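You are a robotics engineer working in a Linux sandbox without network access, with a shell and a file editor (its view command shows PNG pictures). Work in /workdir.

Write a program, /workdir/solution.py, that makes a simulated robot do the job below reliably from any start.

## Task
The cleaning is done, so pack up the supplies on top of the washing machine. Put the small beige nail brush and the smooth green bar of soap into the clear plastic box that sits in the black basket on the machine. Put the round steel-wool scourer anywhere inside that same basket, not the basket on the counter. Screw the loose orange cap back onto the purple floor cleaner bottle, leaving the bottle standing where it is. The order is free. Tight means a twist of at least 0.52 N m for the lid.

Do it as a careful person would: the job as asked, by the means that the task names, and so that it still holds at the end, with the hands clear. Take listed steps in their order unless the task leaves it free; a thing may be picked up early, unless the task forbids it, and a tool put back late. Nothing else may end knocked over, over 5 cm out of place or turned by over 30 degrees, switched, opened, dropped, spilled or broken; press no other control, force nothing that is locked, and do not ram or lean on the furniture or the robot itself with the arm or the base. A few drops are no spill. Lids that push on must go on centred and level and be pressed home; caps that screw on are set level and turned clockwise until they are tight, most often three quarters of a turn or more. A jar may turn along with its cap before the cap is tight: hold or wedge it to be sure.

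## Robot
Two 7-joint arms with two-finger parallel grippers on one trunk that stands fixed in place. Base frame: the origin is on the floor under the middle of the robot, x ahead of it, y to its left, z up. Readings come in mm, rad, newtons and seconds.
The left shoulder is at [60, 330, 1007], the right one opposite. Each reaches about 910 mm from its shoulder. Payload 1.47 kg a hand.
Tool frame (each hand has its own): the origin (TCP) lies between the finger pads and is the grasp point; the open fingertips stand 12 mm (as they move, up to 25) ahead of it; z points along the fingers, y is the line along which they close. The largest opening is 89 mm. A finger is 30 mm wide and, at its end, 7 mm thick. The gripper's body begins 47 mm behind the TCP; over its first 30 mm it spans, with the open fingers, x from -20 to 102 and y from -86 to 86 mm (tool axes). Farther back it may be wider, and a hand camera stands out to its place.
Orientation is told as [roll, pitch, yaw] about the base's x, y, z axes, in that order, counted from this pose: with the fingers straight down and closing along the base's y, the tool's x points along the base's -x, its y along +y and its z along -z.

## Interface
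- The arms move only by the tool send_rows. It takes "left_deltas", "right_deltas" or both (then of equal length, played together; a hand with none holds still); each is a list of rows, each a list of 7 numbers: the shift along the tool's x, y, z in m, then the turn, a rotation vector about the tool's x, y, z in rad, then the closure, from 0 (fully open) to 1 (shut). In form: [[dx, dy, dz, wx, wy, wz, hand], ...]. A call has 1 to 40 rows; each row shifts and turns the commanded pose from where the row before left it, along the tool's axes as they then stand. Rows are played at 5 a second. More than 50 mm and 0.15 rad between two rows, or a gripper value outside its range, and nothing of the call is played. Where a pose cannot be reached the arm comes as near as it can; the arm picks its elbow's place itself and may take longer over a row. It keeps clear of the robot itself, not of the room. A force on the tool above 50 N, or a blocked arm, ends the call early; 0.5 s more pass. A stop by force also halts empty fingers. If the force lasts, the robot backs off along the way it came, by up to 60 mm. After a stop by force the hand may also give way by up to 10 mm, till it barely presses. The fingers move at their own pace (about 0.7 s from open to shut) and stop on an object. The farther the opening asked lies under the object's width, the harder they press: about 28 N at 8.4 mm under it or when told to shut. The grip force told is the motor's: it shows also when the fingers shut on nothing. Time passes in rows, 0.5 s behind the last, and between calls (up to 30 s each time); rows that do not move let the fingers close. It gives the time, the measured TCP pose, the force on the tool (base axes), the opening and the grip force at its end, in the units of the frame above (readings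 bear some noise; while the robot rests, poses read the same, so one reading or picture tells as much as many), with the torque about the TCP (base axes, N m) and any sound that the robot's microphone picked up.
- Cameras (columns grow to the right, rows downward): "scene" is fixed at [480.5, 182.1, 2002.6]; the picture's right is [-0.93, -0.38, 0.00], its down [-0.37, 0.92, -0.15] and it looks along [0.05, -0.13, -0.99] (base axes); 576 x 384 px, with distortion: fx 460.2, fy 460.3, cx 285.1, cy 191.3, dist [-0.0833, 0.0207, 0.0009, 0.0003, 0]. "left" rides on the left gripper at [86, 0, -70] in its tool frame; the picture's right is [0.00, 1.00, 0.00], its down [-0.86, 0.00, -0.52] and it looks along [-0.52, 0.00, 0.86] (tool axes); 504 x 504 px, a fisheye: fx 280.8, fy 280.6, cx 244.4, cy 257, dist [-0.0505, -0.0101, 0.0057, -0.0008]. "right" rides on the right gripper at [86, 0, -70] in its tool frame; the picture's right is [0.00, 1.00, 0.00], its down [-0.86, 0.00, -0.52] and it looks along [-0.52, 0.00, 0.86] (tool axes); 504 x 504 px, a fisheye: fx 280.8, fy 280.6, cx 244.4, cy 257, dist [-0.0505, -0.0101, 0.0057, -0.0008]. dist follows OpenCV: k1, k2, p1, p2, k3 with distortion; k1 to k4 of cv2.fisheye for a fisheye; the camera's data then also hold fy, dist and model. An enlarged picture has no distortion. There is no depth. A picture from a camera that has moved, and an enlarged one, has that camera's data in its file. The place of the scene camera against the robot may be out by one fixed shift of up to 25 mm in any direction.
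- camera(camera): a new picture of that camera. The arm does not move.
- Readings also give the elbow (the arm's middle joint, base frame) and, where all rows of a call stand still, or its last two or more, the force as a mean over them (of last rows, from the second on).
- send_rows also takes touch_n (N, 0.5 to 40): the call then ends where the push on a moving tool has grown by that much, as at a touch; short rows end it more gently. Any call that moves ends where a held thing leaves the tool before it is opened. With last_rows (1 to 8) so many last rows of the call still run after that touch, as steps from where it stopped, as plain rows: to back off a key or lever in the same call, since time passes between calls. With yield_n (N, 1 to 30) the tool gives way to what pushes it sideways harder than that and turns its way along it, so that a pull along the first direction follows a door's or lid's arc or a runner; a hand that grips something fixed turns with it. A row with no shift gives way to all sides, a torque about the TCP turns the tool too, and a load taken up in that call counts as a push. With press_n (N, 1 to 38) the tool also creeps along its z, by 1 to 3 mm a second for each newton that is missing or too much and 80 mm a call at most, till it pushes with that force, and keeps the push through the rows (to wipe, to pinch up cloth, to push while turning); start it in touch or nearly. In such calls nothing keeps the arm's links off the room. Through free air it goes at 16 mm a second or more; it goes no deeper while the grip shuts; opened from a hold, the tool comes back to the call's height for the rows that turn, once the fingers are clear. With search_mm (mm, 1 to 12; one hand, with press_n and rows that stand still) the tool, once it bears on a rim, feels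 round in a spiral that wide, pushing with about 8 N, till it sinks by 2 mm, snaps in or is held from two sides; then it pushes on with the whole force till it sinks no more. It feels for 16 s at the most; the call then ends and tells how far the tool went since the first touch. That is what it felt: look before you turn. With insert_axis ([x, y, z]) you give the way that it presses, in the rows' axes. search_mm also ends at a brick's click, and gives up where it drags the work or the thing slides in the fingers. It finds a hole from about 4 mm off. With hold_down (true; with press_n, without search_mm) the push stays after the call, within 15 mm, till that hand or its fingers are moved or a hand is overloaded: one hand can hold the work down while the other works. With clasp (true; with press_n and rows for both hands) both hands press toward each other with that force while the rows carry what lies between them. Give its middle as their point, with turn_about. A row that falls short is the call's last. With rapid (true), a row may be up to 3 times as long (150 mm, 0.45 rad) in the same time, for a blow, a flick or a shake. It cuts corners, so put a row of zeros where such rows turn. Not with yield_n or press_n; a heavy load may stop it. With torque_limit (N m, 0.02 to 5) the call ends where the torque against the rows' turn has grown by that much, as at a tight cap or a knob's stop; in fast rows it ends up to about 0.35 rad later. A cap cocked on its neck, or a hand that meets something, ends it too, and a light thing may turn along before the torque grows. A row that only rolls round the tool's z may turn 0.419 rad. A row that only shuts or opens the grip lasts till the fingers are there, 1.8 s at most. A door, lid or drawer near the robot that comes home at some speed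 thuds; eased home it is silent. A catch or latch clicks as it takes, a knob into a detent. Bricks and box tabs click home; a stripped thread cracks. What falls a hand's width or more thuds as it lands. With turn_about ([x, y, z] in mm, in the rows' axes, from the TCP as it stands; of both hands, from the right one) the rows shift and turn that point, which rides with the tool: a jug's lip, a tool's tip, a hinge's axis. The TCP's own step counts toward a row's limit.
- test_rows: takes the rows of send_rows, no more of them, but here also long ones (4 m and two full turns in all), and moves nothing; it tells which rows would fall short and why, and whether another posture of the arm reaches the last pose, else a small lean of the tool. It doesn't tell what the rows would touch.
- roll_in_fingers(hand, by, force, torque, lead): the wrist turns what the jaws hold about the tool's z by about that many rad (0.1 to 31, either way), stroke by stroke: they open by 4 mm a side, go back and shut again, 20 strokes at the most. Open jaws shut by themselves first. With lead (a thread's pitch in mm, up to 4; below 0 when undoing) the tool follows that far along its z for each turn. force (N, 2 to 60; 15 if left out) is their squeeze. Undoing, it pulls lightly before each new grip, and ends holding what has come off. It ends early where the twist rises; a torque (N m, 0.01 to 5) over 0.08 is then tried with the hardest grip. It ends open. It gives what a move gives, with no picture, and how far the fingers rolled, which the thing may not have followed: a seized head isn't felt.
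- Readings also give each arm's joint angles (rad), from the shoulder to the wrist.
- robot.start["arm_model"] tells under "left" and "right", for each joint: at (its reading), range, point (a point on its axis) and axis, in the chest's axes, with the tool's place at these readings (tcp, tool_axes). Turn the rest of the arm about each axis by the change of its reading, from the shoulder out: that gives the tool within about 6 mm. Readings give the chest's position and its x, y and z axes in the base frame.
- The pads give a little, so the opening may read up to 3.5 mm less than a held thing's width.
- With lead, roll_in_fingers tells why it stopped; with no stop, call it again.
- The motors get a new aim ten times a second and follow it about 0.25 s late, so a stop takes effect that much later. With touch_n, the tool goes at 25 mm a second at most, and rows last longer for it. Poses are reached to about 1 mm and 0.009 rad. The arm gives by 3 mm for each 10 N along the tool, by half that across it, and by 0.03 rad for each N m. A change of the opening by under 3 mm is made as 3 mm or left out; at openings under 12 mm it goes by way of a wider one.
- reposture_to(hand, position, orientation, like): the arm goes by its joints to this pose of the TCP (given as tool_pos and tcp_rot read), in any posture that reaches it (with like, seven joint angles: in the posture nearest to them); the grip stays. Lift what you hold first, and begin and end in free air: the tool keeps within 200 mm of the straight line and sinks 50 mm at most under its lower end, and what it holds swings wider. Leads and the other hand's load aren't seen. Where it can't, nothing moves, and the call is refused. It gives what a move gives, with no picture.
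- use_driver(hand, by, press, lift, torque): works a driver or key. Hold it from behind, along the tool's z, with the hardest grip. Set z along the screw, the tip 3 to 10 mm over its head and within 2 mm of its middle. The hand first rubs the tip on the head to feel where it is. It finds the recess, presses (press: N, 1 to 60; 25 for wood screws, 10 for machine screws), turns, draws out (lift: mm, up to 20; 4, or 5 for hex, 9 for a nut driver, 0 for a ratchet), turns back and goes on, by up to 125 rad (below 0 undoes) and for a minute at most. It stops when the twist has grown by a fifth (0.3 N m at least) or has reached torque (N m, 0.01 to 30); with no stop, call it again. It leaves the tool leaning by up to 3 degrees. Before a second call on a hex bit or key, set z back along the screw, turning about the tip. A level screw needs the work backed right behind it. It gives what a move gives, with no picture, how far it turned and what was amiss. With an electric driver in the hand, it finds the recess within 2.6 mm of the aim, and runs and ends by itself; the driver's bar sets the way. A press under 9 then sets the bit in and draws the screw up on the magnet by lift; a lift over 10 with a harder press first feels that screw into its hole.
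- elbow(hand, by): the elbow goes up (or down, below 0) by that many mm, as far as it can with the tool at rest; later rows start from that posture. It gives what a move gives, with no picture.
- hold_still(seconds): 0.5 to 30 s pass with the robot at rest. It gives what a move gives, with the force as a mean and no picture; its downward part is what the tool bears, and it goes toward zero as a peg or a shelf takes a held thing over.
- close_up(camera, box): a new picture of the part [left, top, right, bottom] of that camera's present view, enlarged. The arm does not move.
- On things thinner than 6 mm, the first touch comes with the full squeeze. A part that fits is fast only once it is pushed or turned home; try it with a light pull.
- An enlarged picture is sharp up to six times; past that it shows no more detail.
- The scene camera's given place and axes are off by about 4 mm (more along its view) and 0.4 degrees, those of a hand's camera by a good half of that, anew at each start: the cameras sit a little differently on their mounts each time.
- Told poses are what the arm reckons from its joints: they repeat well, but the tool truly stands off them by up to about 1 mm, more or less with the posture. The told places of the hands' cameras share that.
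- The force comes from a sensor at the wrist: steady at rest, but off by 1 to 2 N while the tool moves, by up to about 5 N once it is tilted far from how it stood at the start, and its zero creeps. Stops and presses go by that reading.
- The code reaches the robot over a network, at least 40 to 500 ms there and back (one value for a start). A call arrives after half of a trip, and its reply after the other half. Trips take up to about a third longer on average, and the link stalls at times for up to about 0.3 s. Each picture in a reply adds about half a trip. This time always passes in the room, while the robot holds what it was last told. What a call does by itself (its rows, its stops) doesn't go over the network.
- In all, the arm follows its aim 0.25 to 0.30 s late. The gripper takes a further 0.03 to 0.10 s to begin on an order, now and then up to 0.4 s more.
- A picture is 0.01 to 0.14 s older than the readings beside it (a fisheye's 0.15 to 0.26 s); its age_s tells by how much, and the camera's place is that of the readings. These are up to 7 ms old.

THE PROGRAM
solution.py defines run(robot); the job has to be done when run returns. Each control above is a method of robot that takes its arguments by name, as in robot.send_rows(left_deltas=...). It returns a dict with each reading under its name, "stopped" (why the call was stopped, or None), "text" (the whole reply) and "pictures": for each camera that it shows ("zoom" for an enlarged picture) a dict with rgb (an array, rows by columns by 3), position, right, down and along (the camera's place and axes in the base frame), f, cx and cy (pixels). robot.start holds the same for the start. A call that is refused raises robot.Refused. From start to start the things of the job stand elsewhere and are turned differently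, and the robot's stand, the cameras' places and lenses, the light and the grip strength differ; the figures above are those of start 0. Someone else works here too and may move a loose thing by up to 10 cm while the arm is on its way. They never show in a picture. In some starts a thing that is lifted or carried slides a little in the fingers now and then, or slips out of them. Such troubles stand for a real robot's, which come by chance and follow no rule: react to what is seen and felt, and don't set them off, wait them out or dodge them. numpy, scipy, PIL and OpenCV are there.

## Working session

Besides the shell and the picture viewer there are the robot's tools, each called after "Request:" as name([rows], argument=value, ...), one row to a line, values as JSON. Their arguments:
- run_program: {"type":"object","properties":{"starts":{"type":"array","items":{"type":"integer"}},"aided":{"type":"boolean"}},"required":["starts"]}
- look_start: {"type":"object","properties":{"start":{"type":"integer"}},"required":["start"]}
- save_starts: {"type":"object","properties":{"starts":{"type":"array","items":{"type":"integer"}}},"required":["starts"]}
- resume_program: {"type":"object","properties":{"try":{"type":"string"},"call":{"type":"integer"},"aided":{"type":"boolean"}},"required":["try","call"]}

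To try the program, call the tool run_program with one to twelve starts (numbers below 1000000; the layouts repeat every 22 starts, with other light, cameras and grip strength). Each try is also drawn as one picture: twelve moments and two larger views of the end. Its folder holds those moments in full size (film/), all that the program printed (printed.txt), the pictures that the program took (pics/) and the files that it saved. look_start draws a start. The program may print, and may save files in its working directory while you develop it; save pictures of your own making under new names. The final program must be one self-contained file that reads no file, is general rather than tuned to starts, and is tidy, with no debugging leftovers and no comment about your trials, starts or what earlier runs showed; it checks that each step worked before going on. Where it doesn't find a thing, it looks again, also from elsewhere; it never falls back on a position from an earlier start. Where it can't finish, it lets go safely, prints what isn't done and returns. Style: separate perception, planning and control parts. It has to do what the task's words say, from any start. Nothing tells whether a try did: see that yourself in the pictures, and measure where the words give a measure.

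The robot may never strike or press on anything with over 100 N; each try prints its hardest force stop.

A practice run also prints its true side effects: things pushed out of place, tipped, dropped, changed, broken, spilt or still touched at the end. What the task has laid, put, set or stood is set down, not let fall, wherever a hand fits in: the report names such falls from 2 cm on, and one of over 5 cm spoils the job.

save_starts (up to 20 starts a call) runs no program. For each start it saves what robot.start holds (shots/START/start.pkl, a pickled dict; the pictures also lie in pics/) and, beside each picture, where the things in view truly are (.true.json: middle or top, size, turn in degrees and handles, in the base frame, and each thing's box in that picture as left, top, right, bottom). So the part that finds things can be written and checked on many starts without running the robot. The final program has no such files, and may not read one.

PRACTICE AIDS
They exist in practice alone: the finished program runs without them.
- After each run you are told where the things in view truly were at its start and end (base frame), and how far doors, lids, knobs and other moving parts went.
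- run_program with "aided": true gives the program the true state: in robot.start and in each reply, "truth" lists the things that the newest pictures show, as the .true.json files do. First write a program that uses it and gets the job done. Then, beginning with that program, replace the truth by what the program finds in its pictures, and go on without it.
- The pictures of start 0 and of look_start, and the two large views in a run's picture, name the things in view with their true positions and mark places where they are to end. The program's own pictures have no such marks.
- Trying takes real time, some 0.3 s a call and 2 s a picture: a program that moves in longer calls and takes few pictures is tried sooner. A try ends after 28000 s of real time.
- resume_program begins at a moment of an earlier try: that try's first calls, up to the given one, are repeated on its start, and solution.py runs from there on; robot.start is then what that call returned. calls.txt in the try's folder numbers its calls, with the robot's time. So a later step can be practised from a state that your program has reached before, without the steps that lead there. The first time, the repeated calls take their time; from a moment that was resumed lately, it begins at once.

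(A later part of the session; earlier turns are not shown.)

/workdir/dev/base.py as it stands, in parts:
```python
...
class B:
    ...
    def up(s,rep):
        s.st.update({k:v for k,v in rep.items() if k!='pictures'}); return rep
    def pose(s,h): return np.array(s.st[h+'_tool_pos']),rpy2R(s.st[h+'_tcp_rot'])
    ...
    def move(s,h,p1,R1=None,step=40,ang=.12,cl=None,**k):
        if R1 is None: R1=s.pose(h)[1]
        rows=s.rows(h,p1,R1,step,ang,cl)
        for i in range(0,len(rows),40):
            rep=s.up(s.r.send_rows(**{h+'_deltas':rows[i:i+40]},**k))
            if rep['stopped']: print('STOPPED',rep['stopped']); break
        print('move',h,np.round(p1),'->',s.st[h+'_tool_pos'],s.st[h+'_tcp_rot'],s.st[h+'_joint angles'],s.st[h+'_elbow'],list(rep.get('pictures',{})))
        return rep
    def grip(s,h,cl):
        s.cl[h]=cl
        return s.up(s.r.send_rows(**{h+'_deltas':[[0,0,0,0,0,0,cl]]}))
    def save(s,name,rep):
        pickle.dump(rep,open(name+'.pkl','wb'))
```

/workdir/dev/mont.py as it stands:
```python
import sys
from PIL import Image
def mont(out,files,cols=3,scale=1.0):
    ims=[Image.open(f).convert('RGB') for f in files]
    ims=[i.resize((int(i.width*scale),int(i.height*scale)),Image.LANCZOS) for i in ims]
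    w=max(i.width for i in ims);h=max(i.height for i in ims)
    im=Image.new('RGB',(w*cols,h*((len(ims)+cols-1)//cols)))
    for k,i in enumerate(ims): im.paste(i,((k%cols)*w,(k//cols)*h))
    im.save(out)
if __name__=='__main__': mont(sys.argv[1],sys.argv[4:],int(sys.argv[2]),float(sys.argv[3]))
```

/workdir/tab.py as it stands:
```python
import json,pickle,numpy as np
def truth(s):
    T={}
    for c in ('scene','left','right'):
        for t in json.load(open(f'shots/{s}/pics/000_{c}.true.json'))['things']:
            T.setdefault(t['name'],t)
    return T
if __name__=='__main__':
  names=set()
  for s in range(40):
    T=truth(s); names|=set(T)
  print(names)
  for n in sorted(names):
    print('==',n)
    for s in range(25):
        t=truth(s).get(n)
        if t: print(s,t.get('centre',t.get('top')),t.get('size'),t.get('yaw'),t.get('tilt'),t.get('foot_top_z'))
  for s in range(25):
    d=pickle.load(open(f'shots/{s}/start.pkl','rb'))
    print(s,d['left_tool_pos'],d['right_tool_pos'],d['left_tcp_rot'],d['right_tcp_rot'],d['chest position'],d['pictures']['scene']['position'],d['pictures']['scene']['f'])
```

View /workdir/runs/004_start0/film.png

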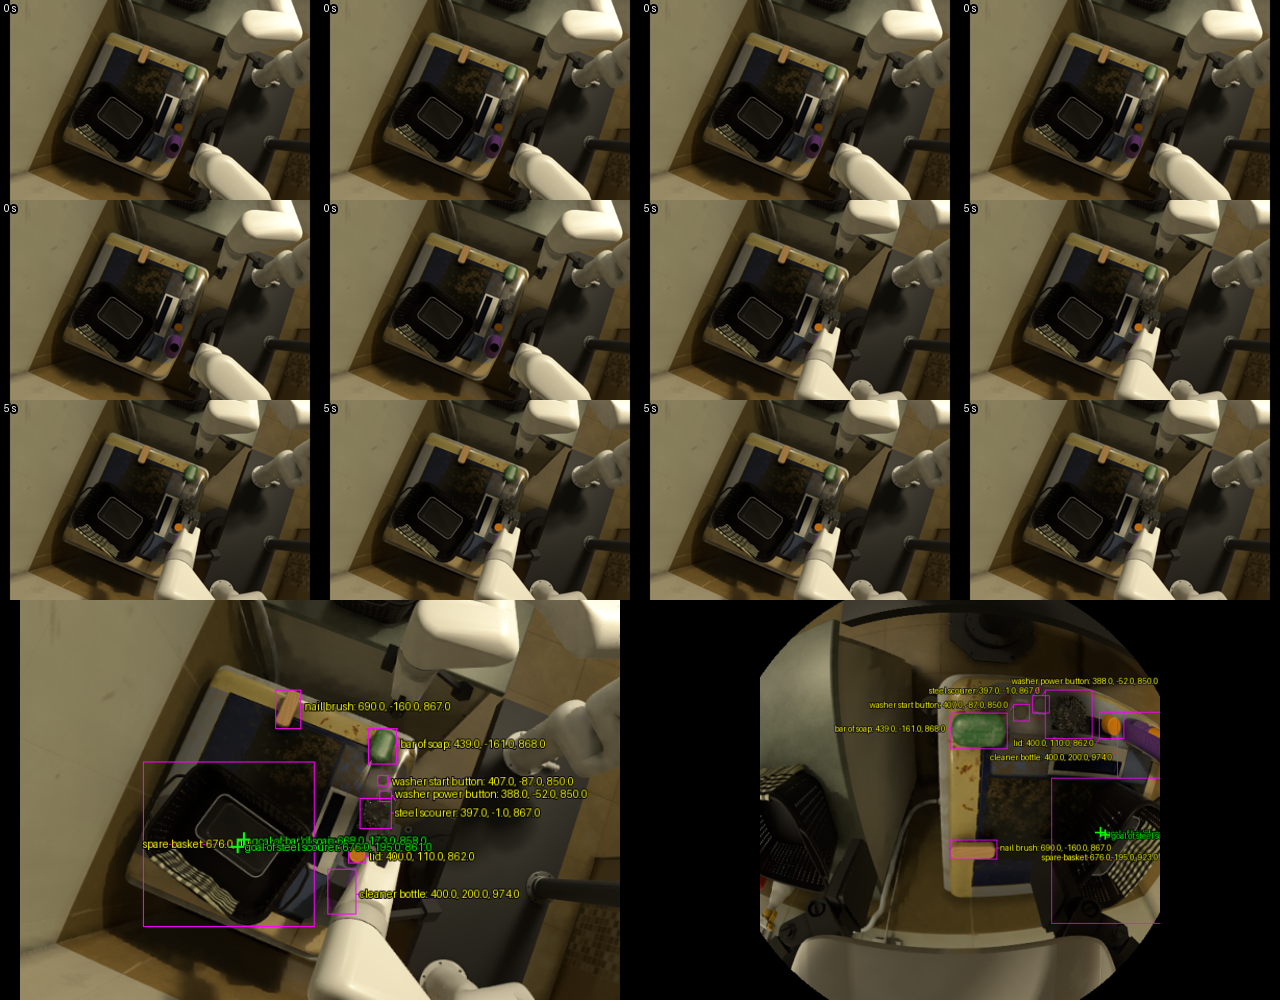

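```bash
cd /workdir; cat > dev/cam.py <<'E'
import numpy as np, cv2, pickle, json
class Cam:
    def __init__(s,p):
        s.rgb=p.get('rgb'); s.o=np.array(p['position'],float)
        A=np.array([p['right'],p['down'],p['along']],float); U,_,V=np.linalg.svd(A); s.A=U@V
        s.f=np.array([p['f'],p.get('fy',p['f'])]); s.c=np.array([p['cx'],p['cy']]); s.model=p.get('model'); s.d=np.array(p.get('dist',[0]*5),float)
    def proj(s,P):
        P=np.asarray(P,float); v=(P-s.o)@s.A.T
        if s.model=='fisheye':
            r=np.hypot(v[...,0],v[...,1])+1e-9; t=np.arctan2(r,v[...,2]); k=s.d
            td=t*(1+t**2*(k[0]+t**2*(k[1]+t**2*(k[2]+t**2*k[3])))); n=v[...,:2]*(td/r)[...,None]
        else:
            n=v[...,:2]/np.maximum(v[...,2:],1e-6)
            if s.model:
                k1,k2,p1,p2,k3=s.d; x,y=n[...,0],n[...,1]; r2=x*x+y*y; g=1+r2*(k1+r2*(k2+r2*k3))
                n=np.stack([x*g+2*p1*x*y+p2*(r2+2*x*x),y*g+p1*(r2+2*y*y)+2*p2*x*y],-1)
        return n*s.f+s.c
    def ray(s,uv):
        uv=np.asarray(uv,float); n=((uv-s.c)/s.f).reshape(-1,2)
        if s.model=='fisheye':
            td=np.linalg.norm(n,axis=1)+1e-12; t=td.copy(); k=s.d
            for _ in range(8): t=td/(1+t**2*(k[0]+t**2*(k[1]+t**2*(k[2]+t**2*k[3]))))
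            v=np.c_[n*(np.sin(t)/td)[:,None],np.cos(t)]
        else:
            if s.model: n=cv2.undistortPoints(n.reshape(-1,1,2),np.eye(3),s.d).reshape(-1,2)
            v=np.c_[n,np.ones(len(n))]; v/=np.linalg.norm(v,axis=1)[:,None]
        return (v@s.A).reshape(uv.shape[:-1]+(3,))
    def onz(s,uv,z):
        r=s.ray(uv); return s.o+r*((z-s.o[2])/r[...,2:])
    def ortho(s,x0,x1,y0,y1,z,res=1.):
        # rows: x decreasing, cols: y decreasing
        X,Y=np.meshgrid(np.arange(x1,x0,-res),np.arange(y1,y0,-res),indexing='ij')
        uv=s.proj(np.stack([X,Y,np.full_like(X,z,dtype=float)],-1)).astype(np.float32)
        return cv2.remap(s.rgb,uv[...,0],uv[...,1],cv2.INTER_LINEAR)
def tri(rays):
    A=np.zeros((3,3));b=np.zeros(3)
    for o,d in rays:
        M=np.eye(3)-np.outer(d,d);A+=M;b+=M@o
    p=np.linalg.solve(A,b); return p,[round(float(np.linalg.norm(np.cross(p-o,d))),1) for o,d in rays]
def shot(s): return pickle.load(open(f'/workdir/shots/{s}/start.pkl','rb'))
E
cat > dev/t1.py <<'E'
import sys; sys.path.insert(0,'dev')
from cam import *
from PIL import Image
off={0:(0,50),22:(0,50),1:(0,0),3:(0,0),4:(0,0),14:(0,0),17:(50,0),12:(50,50),16:(50,0),15:(0,0),5:(100,0)}
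obs={0:(35,330),22:(494,108),1:(450,8),3:(484,148),4:(469,26),14:(482,175),17:(419,40),12:(525,211),16:(238,34),15:(129,122),5:(98,96)}
R=[]
for s,uv in obs.items():
    c=Cam(shot(s)['pictures']['scene']); R.append((c.o-np.array([*off[s],0]),c.ray(uv)))
print(tri(R))
ims=[]
for s in (1,4):
    c=Cam(shot(s)['pictures']['scene']); im=c.ortho(200,1100,-400,600,850,1.25).copy()
    for x in range(200,1101,100): cv2.line(im,(0,int((1100-x)/1.25)),(10,int((1100-x)/1.25)),(255,255,0)); cv2.putText(im,str(x),(12,int((1100-x)/1.25)+4),0,.4,(255,255,0))
    for y in range(-400,601,100): cv2.line(im,(int((600-y)/1.25),0),(int((600-y)/1.25),10),(255,255,0)); cv2.putText(im,str(y),(int((600-y)/1.25)-10,22),0,.4,(255,255,0))
    ims.append(im)
Image.fromarray(np.hstack(ims)).save('pics/m.png')
E
python3 dev/t1.py
```

```text
(array([950.217606  , 496.07479794, 941.97989341]), [6.2, 11.0, 12.3, 20.4, 8.2, 7.6, 14.7, 6.2, 5.3, 11.5, 14.3])
```

View /workdir/pics/m.png

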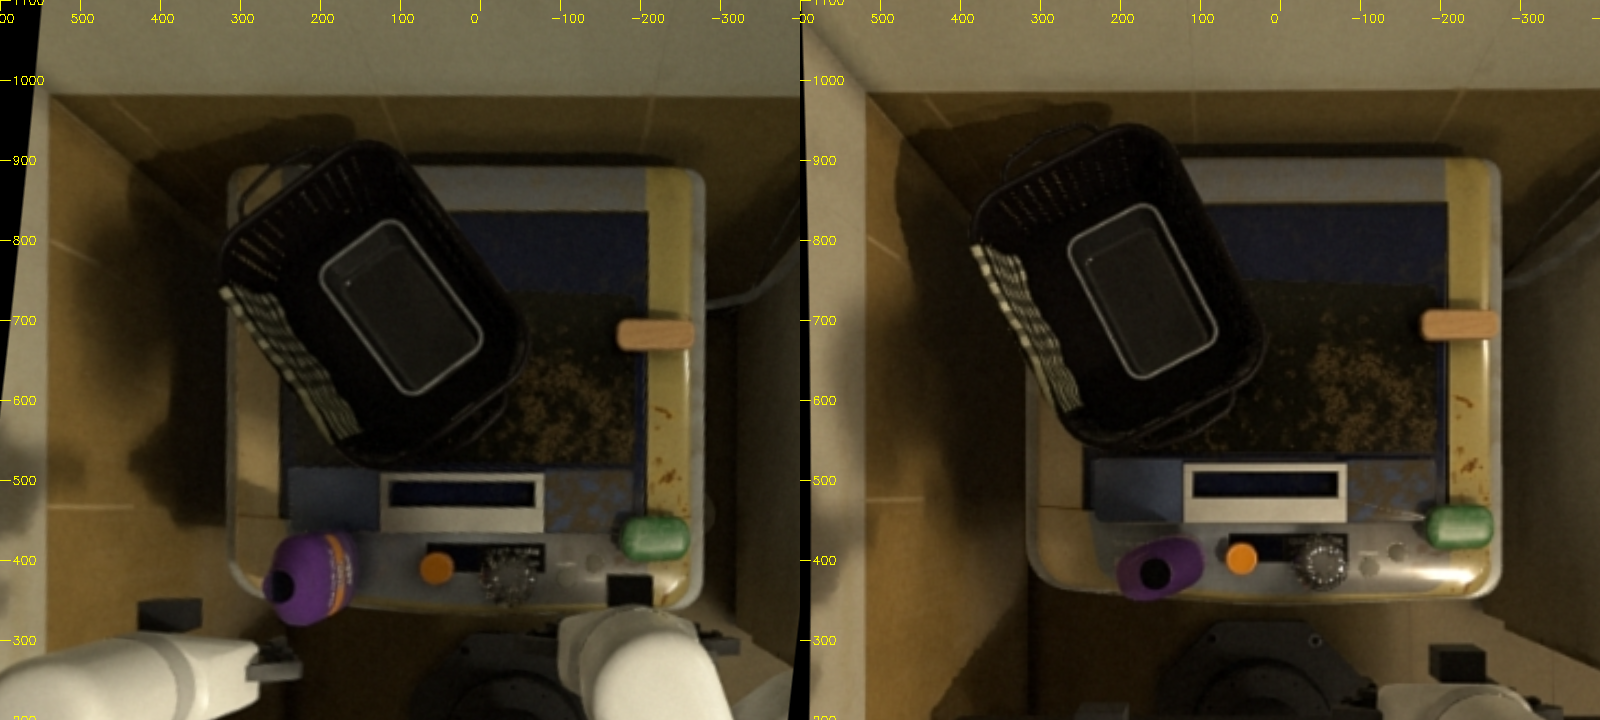

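```bash
cd /workdir; cat > dev/kin.py <<'E'
import numpy as np
from scipy.spatial.transform import Rotation as Rot
R0=np.diag([-1.,1.,-1.])
def rpy2R(r): return Rot.from_euler('xyz',r).as_matrix()@R0
def rod(a,t):
    K=np.array([[0,-a[2],a[1]],[a[2],0,-a[0]],[-a[1],a[0],0]]); return np.eye(3)+np.sin(t)*K+(1-np.cos(t))*K@K
class Arm:
    def __init__(s,st,h):
        m=st['arm_model'][h]; C=np.array(st['chest axes']).T; c=np.array(st['chest position'])
        s.at=np.array(m['at']); s.lim=np.array(m['range']); s.P=np.array(m['point'])@C.T+c; s.Ax=np.array(m['axis'])@C.T
        s.Ax/=np.linalg.norm(s.Ax,axis=1)[:,None]
        s.tcp=C@m['tcp']+c; s.R=C@np.array(m['tool_axes']).T
    def fk(s,q):
        R=np.eye(3);t=np.zeros(3);P=[];A=[]
        for i in range(7):
            P.append(R@s.P[i]+t);A.append(R@s.Ax[i])
            Ri=rod(s.Ax[i],q[i]-s.at[i]); t=t+R@(s.P[i]-Ri@s.P[i]); R=R@Ri
        return R@s.tcp+t,R@s.R,np.array(P),np.array(A)
    def ik(s,q,p,R,it=30,w=300.,marg=0.065,W=np.ones(7)):
        q=np.array(q,float)
        for _ in range(it):
            p0,R1,P,A=s.fk(q)
            e=np.r_[(p-p0)/w,Rot.from_matrix(R@R1.T).as_rotvec()]
            if np.abs(e).max()<1e-4: break
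            J=np.vstack([np.cross(A,p0-P).T/w,A.T])*W
            for k in range(3):
                dq=W*(J.T@np.linalg.solve(J@J.T+1e-4*np.eye(6),e))
                bad=(q+dq<s.lim[:,0]+marg)&(dq<0)|(q+dq>s.lim[:,1]-marg)&(dq>0)
                if not bad.any(): break
                J[:,bad]=0
            q+=dq*min(1,.3/np.abs(dq).max())
        return q
    def line(s,q,p1,R1,n=20,**k):
        p0,R,_,_=s.fk(q); w=Rot.from_matrix(R.T@R1).as_rotvec()
        for i in range(1,n+1): q=s.ik(q,p0+(p1-p0)*i/n,R@Rot.from_rotvec(w*i/n).as_matrix(),**k)
        return q
E
cat > dev/t2.py <<'E'
import sys; sys.path.insert(0,'dev')
from cam import *; from kin import *
np.set_printoptions(precision=3,suppress=True,linewidth=150)
st=shot(0); L=Arm(st,'left'); Rr=Arm(st,'right')
for A in (L,Rr):
    p,R,P,Ax=A.fk(np.zeros(7)); print(p,R,P,Ax,sep='\n')
q=Rr.line(Rr.at,np.array([470,-80.4,1000.5]),R0); print(q,[0.873,0.017,-0.328,1.925,0.007,1.203,-2.599])
q=Rr.line([0.873,0.017,-0.328,1.925,0.007,1.203,-2.599],np.array([679.5,-159,1000.3]),R0); print(q,[0.501,0.672,-0.405,1.04,0.25,1.471,-2.99])
q=Rr.line(Rr.at,np.array([450,-200,1150]),R0); print(q,[0.843,-0.211,-0.443,1.714,-0.089,1.621,-2.738])
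q=L.line(L.at,np.array([398.2,111.2,1263.6]),rpy2R([-.805,0,0])); print(q,[1.005,-0.518,-0.572,1.852,0.45,1.372,-2.709])
q=L.line(L.at,np.array([690.7,189.9,1202.7]),rpy2R([0,-.298,0])); print(q,[0.361,0.705,-0.421,0.436,0.25,1.733,-2.988])
q=L.line([0.361,0.705,-0.421,0.436,0.25,1.733,-2.988],np.array([450.8,199.7,1278.8]),R0); print(q,[0.646,0.068,-0.356,1.016,0.026,2.065,-2.84])
print(L.fk([1.005,-0.518,-0.572,1.852,0.45,1.372,-2.709]))
for s in range(22):
    st=shot(s); print(s,st['left_joint angles'],st['left_elbow'],st['right_joint angles'])
E
python3 dev/t2.py
```

```text
[ -41.02   329.99  1889.494]
[[-1.  0.  0.]
 [-0. -1.  0.]
 [ 0.  0.  1.]]
[[  60.     330.    1007.1  ]
 [  60.     330.    1007.1  ]
 [  60.     329.94  1300.086]
 [ 112.48   330.018 1300.101]
 [  34.974  329.94  1642.651]
 [  34.974  329.94  1642.651]
 [ -41.049  329.972 1739.694]]
[[ 0.  0. -1.]
 [ 0.  1.  0.]
 [-0.  0. -1.]
 [ 0.  1. -0.]
 [-0. -0. -1.]
 [-0.  1. -0.]
 [-0. -0. -1.]]
[ -41.126 -329.896 1889.419]
[[-1. -0.  0.]
 [ 0. -1. -0.]
 [ 0. -0.  1.]]
[[  60.    -330.    1007.1  ]
 [  60.    -330.    1007.1  ]
 [  59.95  -329.986 1300.095]
 [ 112.451 -329.983 1300.088]
 [  34.961 -329.937 1642.643]
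 [  34.961 -329.937 1642.643]
 [ -41.077 -329.96  1739.619]]
[[ 0.  0.  1.]
 [-0.  1.  0.]
 [ 0.  0.  1.]
 [-0.  1.  0.]
 [ 0.  0.  1.]
 [-0.  1.  0.]
 [ 0. -0.  1.]]
[ 0.908  0.016 -0.364  1.927  0.006  1.2   -2.599] [0.873, 0.017, -0.328, 1.925, 0.007, 1.203, -2.599]
[ 0.497  0.671 -0.397  1.042  0.244  1.471 -2.987] [0.501, 0.672, -0.405, 1.04, 0.25, 1.471, -2.99]
[ 0.857 -0.215 -0.454  1.717 -0.094  1.618 -2.734] [0.843, -0.211, -0.443, 1.714, -0.089, 1.621, -2.738]
[ 1.01  -0.52  -0.572  1.853  0.447  1.367 -2.704] [1.005, -0.518, -0.572, 1.852, 0.45, 1.372, -2.709]
[ 0.353  0.691 -0.369  0.457  0.206  1.721 -2.981] [0.361, 0.705, -0.421, 0.436, 0.25, 1.733, -2.988]
[ 0.611  0.062 -0.316  1.023  0.022  2.059 -2.836] [0.646, 0.068, -0.356, 1.016, 0.026, 2.065, -2.84]
(array([ 398.09 ,  112.03 , 1263.399]), array([[-1.   ,  0.002, -0.002],
       [ 0.003,  0.693, -0.721],
       [ 0.001, -0.721, -0.693]]), array([[  60.   ,  330.   , 1007.1  ],
       [  60.   ,  330.   , 1007.1  ],
       [ -17.813,  452.436, 1261.65 ],
       [  26.752,  435.375, 1283.49 ],
       [ 329.688,  312.212, 1411.585],
       [ 329.688,  312.212, 1411.585],
       [ 398.447,  220.006, 1367.231]]), array([[ 0.   ,  0.   , -1.   ],
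       [ 0.844,  0.536,  0.   ],
       [ 0.265, -0.418, -0.869],
       [ 0.458,  0.848, -0.268],
       [-0.889,  0.43 , -0.159],
       [ 0.421,  0.628, -0.655],
       [ 0.002,  0.721,  0.693]]))
0 [0.958, -0.339, -0.333, 1.405, -0.124, 2.054, -2.557] [44.8, 381.0, 1299.9] [0.939, -0.202, -0.293, 1.408, -0.063, 1.927, -2.512]
1 [0.836, -0.339, -0.246, 1.499, -0.087, 1.97, -2.573] [35.9, 375.1, 1299.7] [1.066, -0.227, -0.396, 1.393, -0.094, 1.958, -2.498]
2 [0.801, -0.384, -0.077, 1.471, -0.035, 2.051, -2.426] [20.1, 377.0, 1298.0] [0.965, -0.234, -0.304, 1.499, -0.073, 1.866, -2.494]
3 [0.798, -0.407, -0.082, 1.452, -0.038, 2.096, -2.442] [16.0, 382.0, 1296.9] [0.923, -0.229, -0.26, 1.567, -0.059, 1.796, -2.485]
4 [0.897, -0.307, -0.147, 1.239, -0.056, 2.204, -2.419] [42.0, 365.0, 1301.9] [0.714, -0.152, 0.054, 1.239, 0.009, 2.054, -2.37]
5 [0.824, -0.316, -0.232, 1.491, -0.079, 1.958, -2.567] [40.1, 369.1, 1301.1] [-0.735, -0.417, 0.024, 1.602, 0.01, 1.955, 2.433]
6 [1.094, -0.325, -0.398, 1.632, -0.127, 1.81, -2.457] [56.1, 382.0, 1299.9] [1.073, -0.239, -0.394, 1.443, -0.098, 1.918, -2.485]
7 [0.827, -0.325, -0.099, 1.304, -0.038, 2.161, -2.431] [34.0, 365.9, 1301.1] [1.066, -0.705, -0.503, 1.728, -0.354, 2.028, -2.632]
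8 [0.937, -0.321, -0.178, 1.196, -0.073, 2.262, -2.419] [41.9, 371.0, 1301.2] [-0.663, -0.113, 0.03, 1.389, 0.003, 1.866, 2.508]
9 [0.873, -0.337, -0.108, 1.44, -0.047, 2.037, -2.393] [34.0, 369.9, 1300.8] [0.688, -0.188, 0.051, 1.251, 0.012, 2.077, -2.4]
10 [1.222, -0.428, -0.473, 1.466, -0.213, 2.054, -2.454] [54.9, 411.8, 1293.0] [-1.363, -0.161, 0.709, 1.396, 0.108, 1.866, 2.513]
11 [0.642, -0.463, -0.002, 1.55, -0.002, 2.056, -2.501] [-7.1, 380.0, 1293.1] [0.665, -0.148, 0.079, 1.175, 0.014, 2.112, -2.395]
12 [1.283, -0.503, -0.49, 1.588, -0.253, 1.993, -2.402] [54.8, 433.1, 1286.1] [-0.916, -0.456, 0.185, 1.667, 0.087, 1.922, 2.423]
13 [0.86, -0.3, -0.129, 1.222, -0.045, 2.217, -2.433] [40.9, 362.0, 1302.0] [0.864, -0.201, -0.223, 1.464, -0.045, 1.873, -2.51]
14 [1.079, -0.332, -0.387, 1.637, -0.126, 1.81, -2.461] [53.8, 383.2, 1300.0] [0.932, -0.197, -0.29, 1.401, -0.059, 1.93, -2.513]
15 [0.681, -0.295, 0.017, 1.368, 0.005, 2.066, -2.44] [32.1, 351.0, 1303.3] [0.845, -0.237, -0.07, 1.358, -0.019, 2.023, -2.372]
16 [0.96, -0.311, -0.323, 1.459, -0.11, 1.979, -2.536] [50.0, 374.1, 1300.8] [0.689, -0.195, 0.03, 1.204, 0.007, 2.133, -2.421]
17 [0.733, -0.283, 0.003, 1.431, 0.002, 1.991, -2.405] [36.9, 351.0, 1303.1] [0.757, -0.185, -0.113, 1.531, -0.021, 1.794, -2.499]
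18 [0.826, -0.281, -0.096, 1.253, -0.033, 2.168, -2.426] [42.0, 356.0, 1303.1] [-1.004, -0.363, 0.248, 1.428, 0.098, 2.061, 2.416]
19 [0.7, -0.328, -0.124, 1.662, -0.04, 1.805, -2.567] [29.9, 363.9, 1301.2] [0.841, -0.208, -0.188, 1.55, -0.04, 1.794, -2.494]
20 [0.761, -0.363, -0.201, 1.545, -0.075, 1.95, -2.594] [27.0, 376.0, 1299.2] [0.925, -0.25, -0.265, 1.585, -0.066, 1.798, -2.489]
21 [0.724, -0.047, 0.187, 1.388, 0.009, 1.801, -2.227] [81.0, 298.1, 1302.1] [1.133, -0.829, -0.337, 1.789, -0.291, 2.135, -2.402]
```

```bash
cd /workdir
cat dev/base.py dev/cam.py > solution.py; cat >> solution.py <<'E'
def run(robot):
    b=B(robot)
    b.move('left',[480,150,1200],rpy2R([0,0,0]))
    b.move('right',[430,-170,1230],rpy2R([1.0,0,0]))
    b.move('right',[470,-130,1230],rpy2R([1.75,0,np.pi*0]))
    rep=robot.camera(camera='right'); rep['st']=dict(b.st); b.save('a0',rep)
    cam=Cam(rep['pictures']['right'])
    def zoom(name,pt,half):
        u=cam.proj(pt)
        r=robot.close_up(camera='right',box=[int(np.clip(v,0,504)) for v in (u[0]-half,u[1]-half,u[0]+half,u[1]+half)])
        r['st']=dict(b.st); b.save(name,r)
    zoom('side',[460,150,1290],125)
    b.move('left',[400,150,1200],rpy2R([0,0,-np.pi/2]))
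    for k,c in enumerate((0,.3,.6,1)):
        b.grip('left',c)
        zoom('front%d'%k,[400,150,1240],75)
    b.grip('left',0)
    zoom('frontall',[400,150,1300],130)
    r=robot.camera(camera='scene'); r['st']=dict(b.st); b.save('sc',r)
E
```

```text
(no output)
```

Request:
run_program(starts=[18], aided=true)

```text
start 18: the program ran to its end; ended at 22 s after 17 calls; force stops 0; side effects: none; picture: runs/005_start18/film.png
truly, at the start (base frame, mm): nail brush middle [790.0, -160.0, 867.0], turned 90.0 degrees; clear box top [790.0, 186.0, 858.0], turned 47.0 degrees; bar of soap middle [539.0, -161.0, 868.0], turned 92.0 degrees; steel scourer middle [504.0, -11.0, 867.0], turned 104.0 degrees; spare basket middle [806.0, 168.0, 923.0], turned 47.0 degrees; cleaner bottle middle [512.0, 271.0, 974.0], turned -94.0 degrees
truly, at the end (base frame, mm): nail brush middle [790.0, -160.0, 867.0], turned 90.0 degrees; clear box top [790.0, 186.0, 858.0], turned 47.0 degrees; bar of soap middle [539.0, -161.0, 868.0], turned 92.0 degrees; steel scourer middle [504.0, -11.0, 867.0], turned 104.0 degrees; spare basket middle [806.0, 168.0, 923.0], turned 47.0 degrees; cleaner bottle middle [512.0, 271.0, 974.0], turned -94.0 degrees; lid middle [500.0, 110.0, 862.0], turned 0.0 degrees; washer start button middle [507.0, -87.0, 850.0], slid to -0.0 (shut 0.0, open 2.0); washer power button middle [488.0, -52.0, 850.0], slid to -0.0 (shut 0.0, open 2.0)
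truly, parts that move: washer power button slides from 0 (shut) to 2 (open) mm: -0 at the start, -0 to -0 on the way, -0 at the end; washer start button slides from 0 (shut) to 2 (open) mm: -0 at the start, -0 to -0 on the way, -0 at the end
move left [ 480  150 1200] -> [478.7, 149.4, 1200.7] [0.0, -0.002, -0.001] [0.695, 0.033, -0.297, 1.321, 0.01, 1.785, -2.744] [115.8, 302.9, 1297.9] []
move right [ 430 -170 1230] -> [429.5, -169.7, 1229.6] [0.996, 0.002, 0.002] [-0.819, -0.393, 0.49, 1.908, 1.15, 1.88, 2.951] [31.0, -263.0, 1295.0] []
move right [ 470 -130 1230] -> [471.0, -130.6, 1230.5] [1.754, -0.005, -0.007] [-0.674, -0.187, 0.485, 2.208, 1.73, 1.861, 2.697] [67.9, -305.1, 1304.0] []
move left [ 400  150 1200] -> [403.8, 150.4, 1200.7] [-0.005, -0.001, -1.503] [-0.148, 1.316, 2.721, 1.4, -1.314, 2.723, -3.058] [331.9, 349.0, 1126.8] []
```

```bash
cd /workdir; P=runs/005_start18/pics; ls $P/*.png; python3 dev/mont.py pics/m.png 3 1 $(ls $P/*zoom.png)
```

```text
runs/005_start18/pics/000_left.png
runs/005_start18/pics/000_right.png
runs/005_start18/pics/000_scene.png
runs/005_start18/pics/005_right.png
runs/005_start18/pics/006_zoom.png
runs/005_start18/pics/010_zoom.png
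runs/005_start18/pics/012_zoom.png
runs/005_start18/pics/014_zoom.png
runs/005_start18/pics/017_zoom.png
runs/005_start18/pics/019_zoom.png
runs/005_start18/pics/020_scene.png
```

View /workdir/pics/m.png

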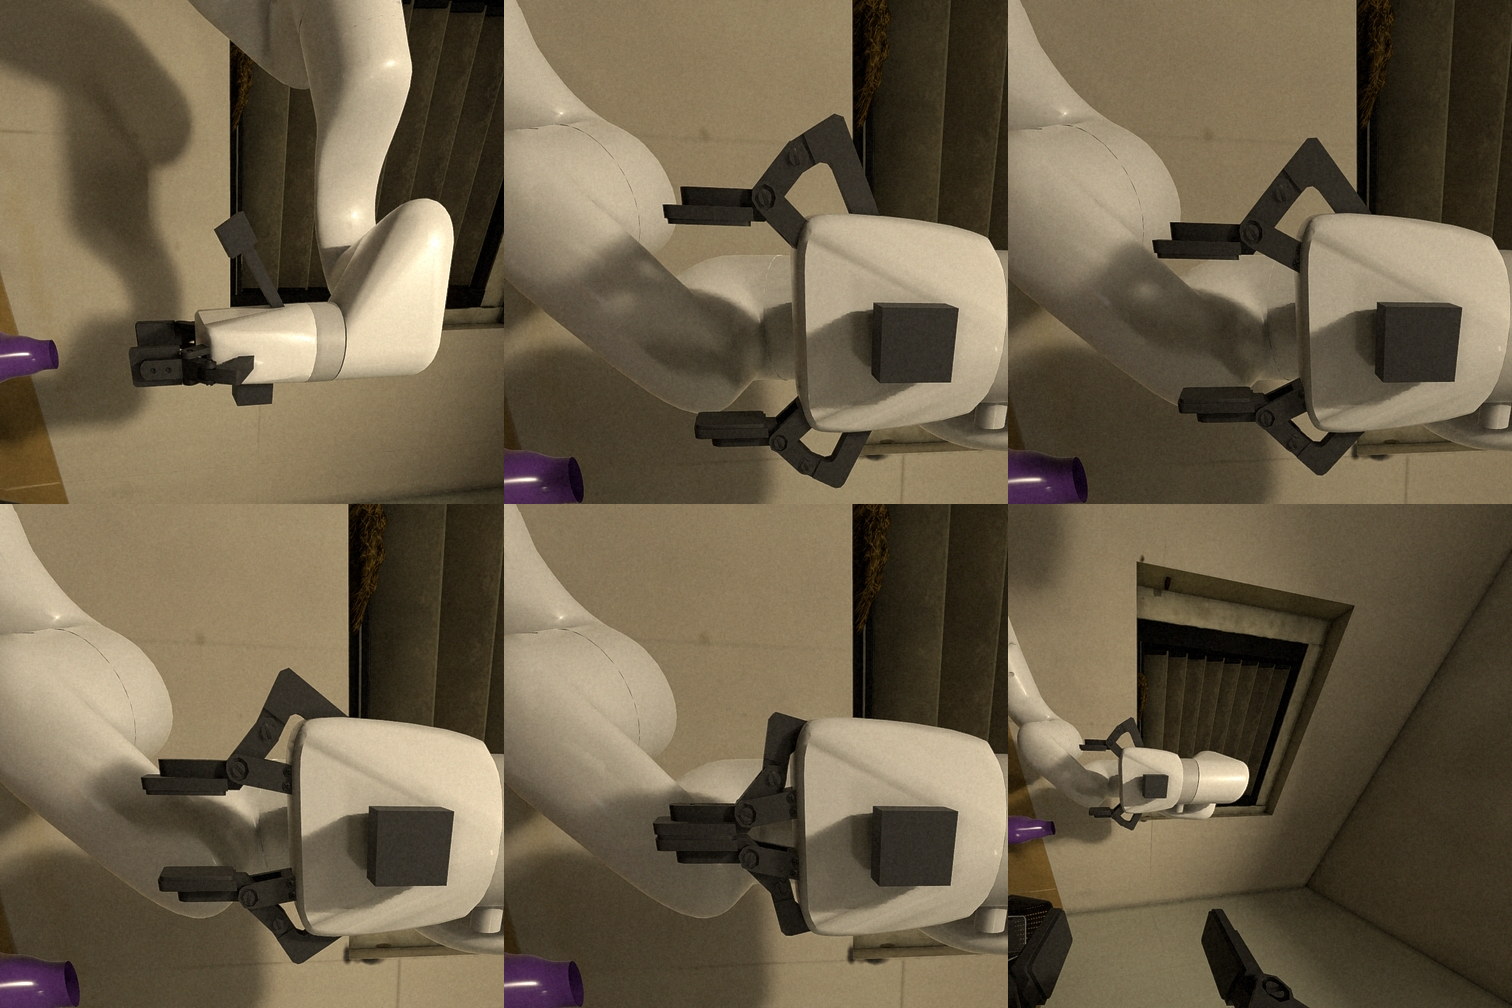

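```bash
cd /workdir; cat > dev/t3.py <<'E'
import sys; sys.path.insert(0,'dev')
from cam import *; from kin import *
from PIL import Image
def rect(name,axis,off,ur,zr,res):
    r=pickle.load(open(f'runs/005_start18/{name}.pkl','rb')); c=Cam(r['pictures']['zoom']); st=r['st']
    p=np.array(st['left_tool_pos']);R=rpy2R(st['left_tcp_rot'])
    Z,U=np.meshgrid(np.arange(zr[0],zr[1],res),np.arange(ur[0],ur[1],res),indexing='ij')
    T=np.zeros(Z.shape+(3,));T[...,2]=Z;T[...,axis]=U;T[...,1-axis]=off
    uv=c.proj(p+T@R.T).astype(np.float32); im=cv2.remap(c.rgb,uv[...,0],uv[...,1],cv2.INTER_LINEAR)
    im=(255*(im/255.)**.6).astype(np.uint8)
    g=20
    for z in range(int(np.ceil(zr[0]/g))*g,zr[1],g):
        y=int((z-zr[0])/res); im[y,::4]=(0,255,255); cv2.putText(im,str(z),(0,y),0,.35,(255,255,0))
    for u in range(int(np.ceil(ur[0]/g))*g,ur[1],g):
        x=int((u-ur[0])/res); im[::4,x]=(0,255,255); cv2.putText(im,str(u),(x-10,10),0,.33,(255,255,0))
    print(name,st['left_gripper_width'],(c.o-p)@R)
    return im
a=[rect('front%d'%k,1,-10,(-100,100),(-120,40),.4) for k in range(4)]
s=rect('side',0,0,(-100,200),(-290,30),.4)
Image.fromarray(np.hstack([np.vstack([np.hstack(a[:2]),np.hstack(a[2:])]),s])).save('pics/m.png')
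E
python3 dev/t3.py
```

```text
front0 88.8 [-347.68499683  -43.38484139  -16.18327899]
front1 61.9 [-347.75562553  -41.98900064  -16.490262  ]
front2 36.0 [-347.85542842  -41.99527607  -16.49023062]
front3 0.0 [-347.75562553  -41.98900064  -16.490262  ]
side 88.8 [  94.76701042 -349.2         -16.58956707]
```

View /workdir/pics/m.png

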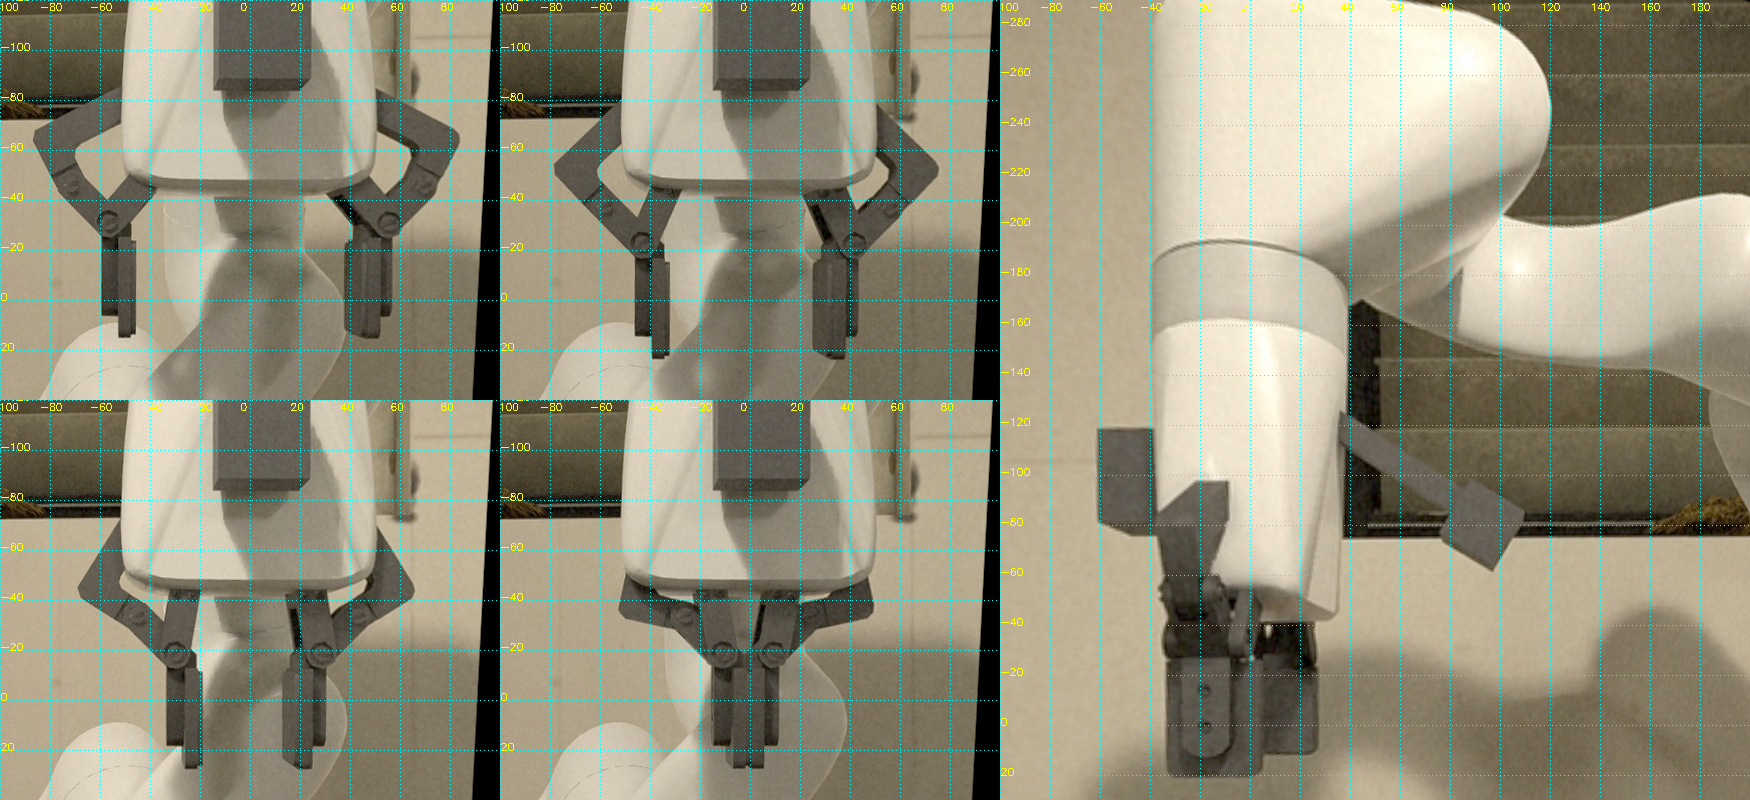

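```bash
cd /workdir
cat > dev/t4.py <<'E'
import sys; sys.path.insert(0,'dev')
from cam import *; from kin import *
from PIL import Image
# link index (1-based: moved by joints 1..k), x,y,z rel. to shoulder at zero readings, radius
S=[(0,0,0,-210,63),(0,0,0,-130,55),(1,0,0,-60,50),(1,0,-5,0,52),(1,0,40,0,52),
(2,0,75,0,52),(2,0,80,60,42),(2,0,65,115,42),(2,0,20,160,45),(2,0,0,190,46),
(3,10,0,230,48),(3,52,5,293,48),(3,52,-35,293,48),
(4,52,-70,293,46),(4,20,-75,345,38),(4,-10,-55,395,38),(4,-25,-15,440,42),
(5,-25,0,480,42),(5,-25,20,530,38),(5,-25,45,580,34),(5,-25,50,635,40),
(6,-25,0,635,44),(6,-101,0,630,44),(6,-101,0,680,42),(6,-101,0,725,39)]
def spheres(A,q,sign):
    _,_,P0,_=A.fk(np.zeros(7)); A0=A.fk(np.zeros(7))[3]
    R=np.eye(3);t=np.zeros(3);T=[(R,t)]
    for i in range(7):
        Ri=rod(A0[i],q[i]); t=t+R@(P0[i]-Ri@P0[i]); R=R@Ri; T.append((R,t))
    return [(T[k][0]@(P0[0]+[x,y*sign,z])+T[k][1],r,k) for k,x,y,z,r in S]
def draw(p,st,st0,sc,signs):
    c=Cam(p); im=cv2.resize((255*(c.rgb/255.)**.7).astype(np.uint8),None,fx=sc,fy=sc,interpolation=cv2.INTER_CUBIC)
    for h in ('left','right'):
        for o,r,k in spheres(Arm(st0,h),st[h+'_joint angles'],signs[h]):
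            d=o-c.o; 
            if d@c.A[2]<60: continue
            u=np.cross(d,[.3,.5,.1]);u/=np.linalg.norm(u);v=np.cross(d,u);v/=np.linalg.norm(v)
            a=np.linspace(0,6.3,24)[:,None]; uv=(c.proj(o+r*(u*np.cos(a)+v*np.sin(a)))+.5)*sc
            cv2.polylines(im,[uv.astype(np.int32)],True,[(255,0,0),(0,160,0),(0,0,255)][k%3],1)
    return im
if __name__=='__main__':
    signs={'left':int(sys.argv[1]),'right':int(sys.argv[2])}
    ims=[draw(shot(s)['pictures']['scene'],shot(s),shot(s),1.5,signs) for s in (3,21,16,22)]
    Image.fromarray(np.vstack([np.hstack(ims[:2]),np.hstack(ims[2:])])).save('pics/m.png')
E
python3 dev/t4.py 1 1
```

```text
(no output)
```

View /workdir/pics/m.png

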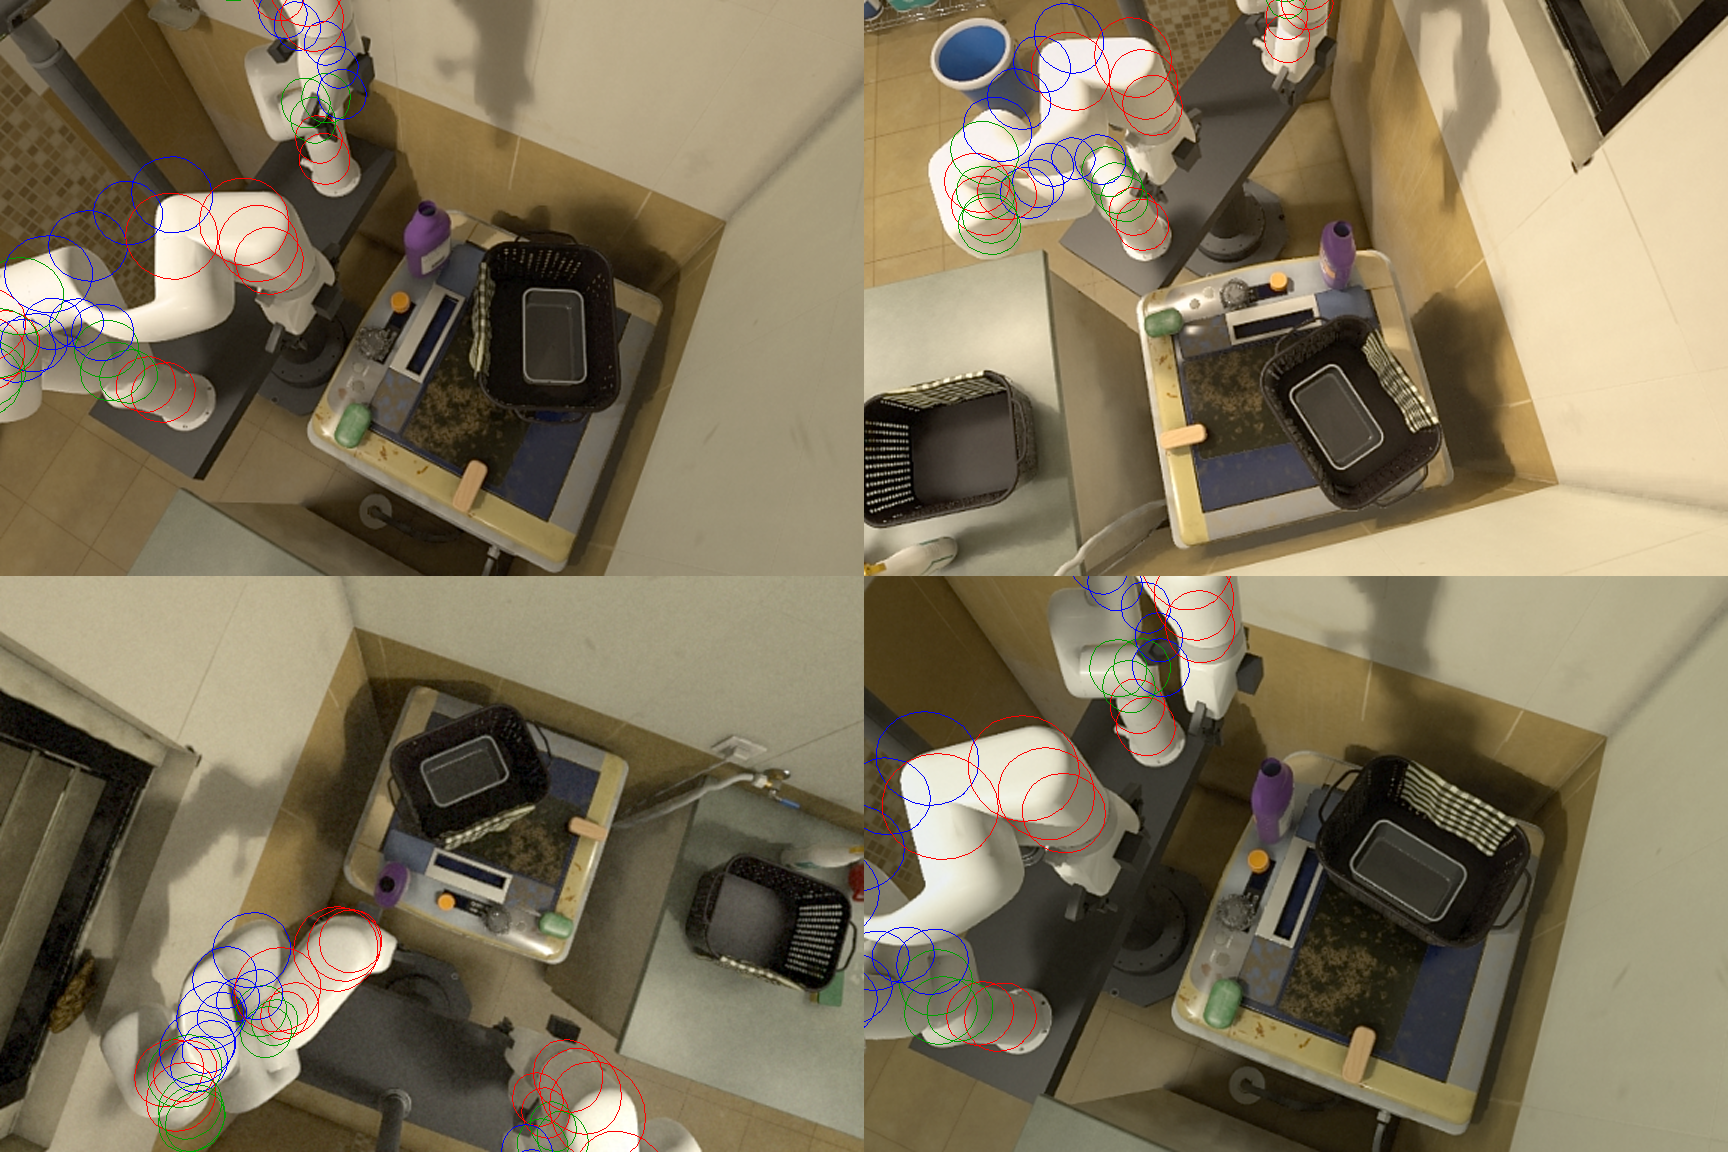

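```bash
cd /workdir; python3 - <<'E'
import re
s=open('dev/t4.py').read()
a=s.index('S=[');b=s.index('def spheres')
s=s[:a]+'''S=[(0,0,0,-210,63),(0,0,0,-130,55),(1,0,0,-60,50),(1,0,0,0,52),(1,0,-45,0,52),
(2,0,-95,0,52),(2,0,-95,60,45),(2,0,-85,120,45),(2,0,-35,140,48),(2,0,0,170,48),
(3,10,0,230,48),(3,52,0,293,48),(3,52,40,293,48),
(4,52,85,293,48),(4,20,85,345,42),(4,-15,65,395,42),(4,-25,15,430,44),
(5,-25,0,480,44),(5,-25,-35,510,44),(5,-25,-65,570,42),(5,-25,-70,635,44),
(6,-25,0,635,44),(6,-101,0,630,44),(6,-101,0,680,42),(6,-101,0,725,39)]
'''+s[b:]
s=s[:s.index("if __name__")]+'''
if __name__=='__main__':
    signs={'left':1,'right':1}
    ims=[draw(shot(s)['pictures']['scene'],shot(s),shot(s),1.5,signs) for s in (3,21,16,14)]
    Image.fromarray(np.vstack([np.hstack(ims[:2]),np.hstack(ims[2:])])).save('pics/m.png')
'''
open('dev/t4.py','w').write(s)
E
python3 dev/t4.py
```

```text
(no output)
```

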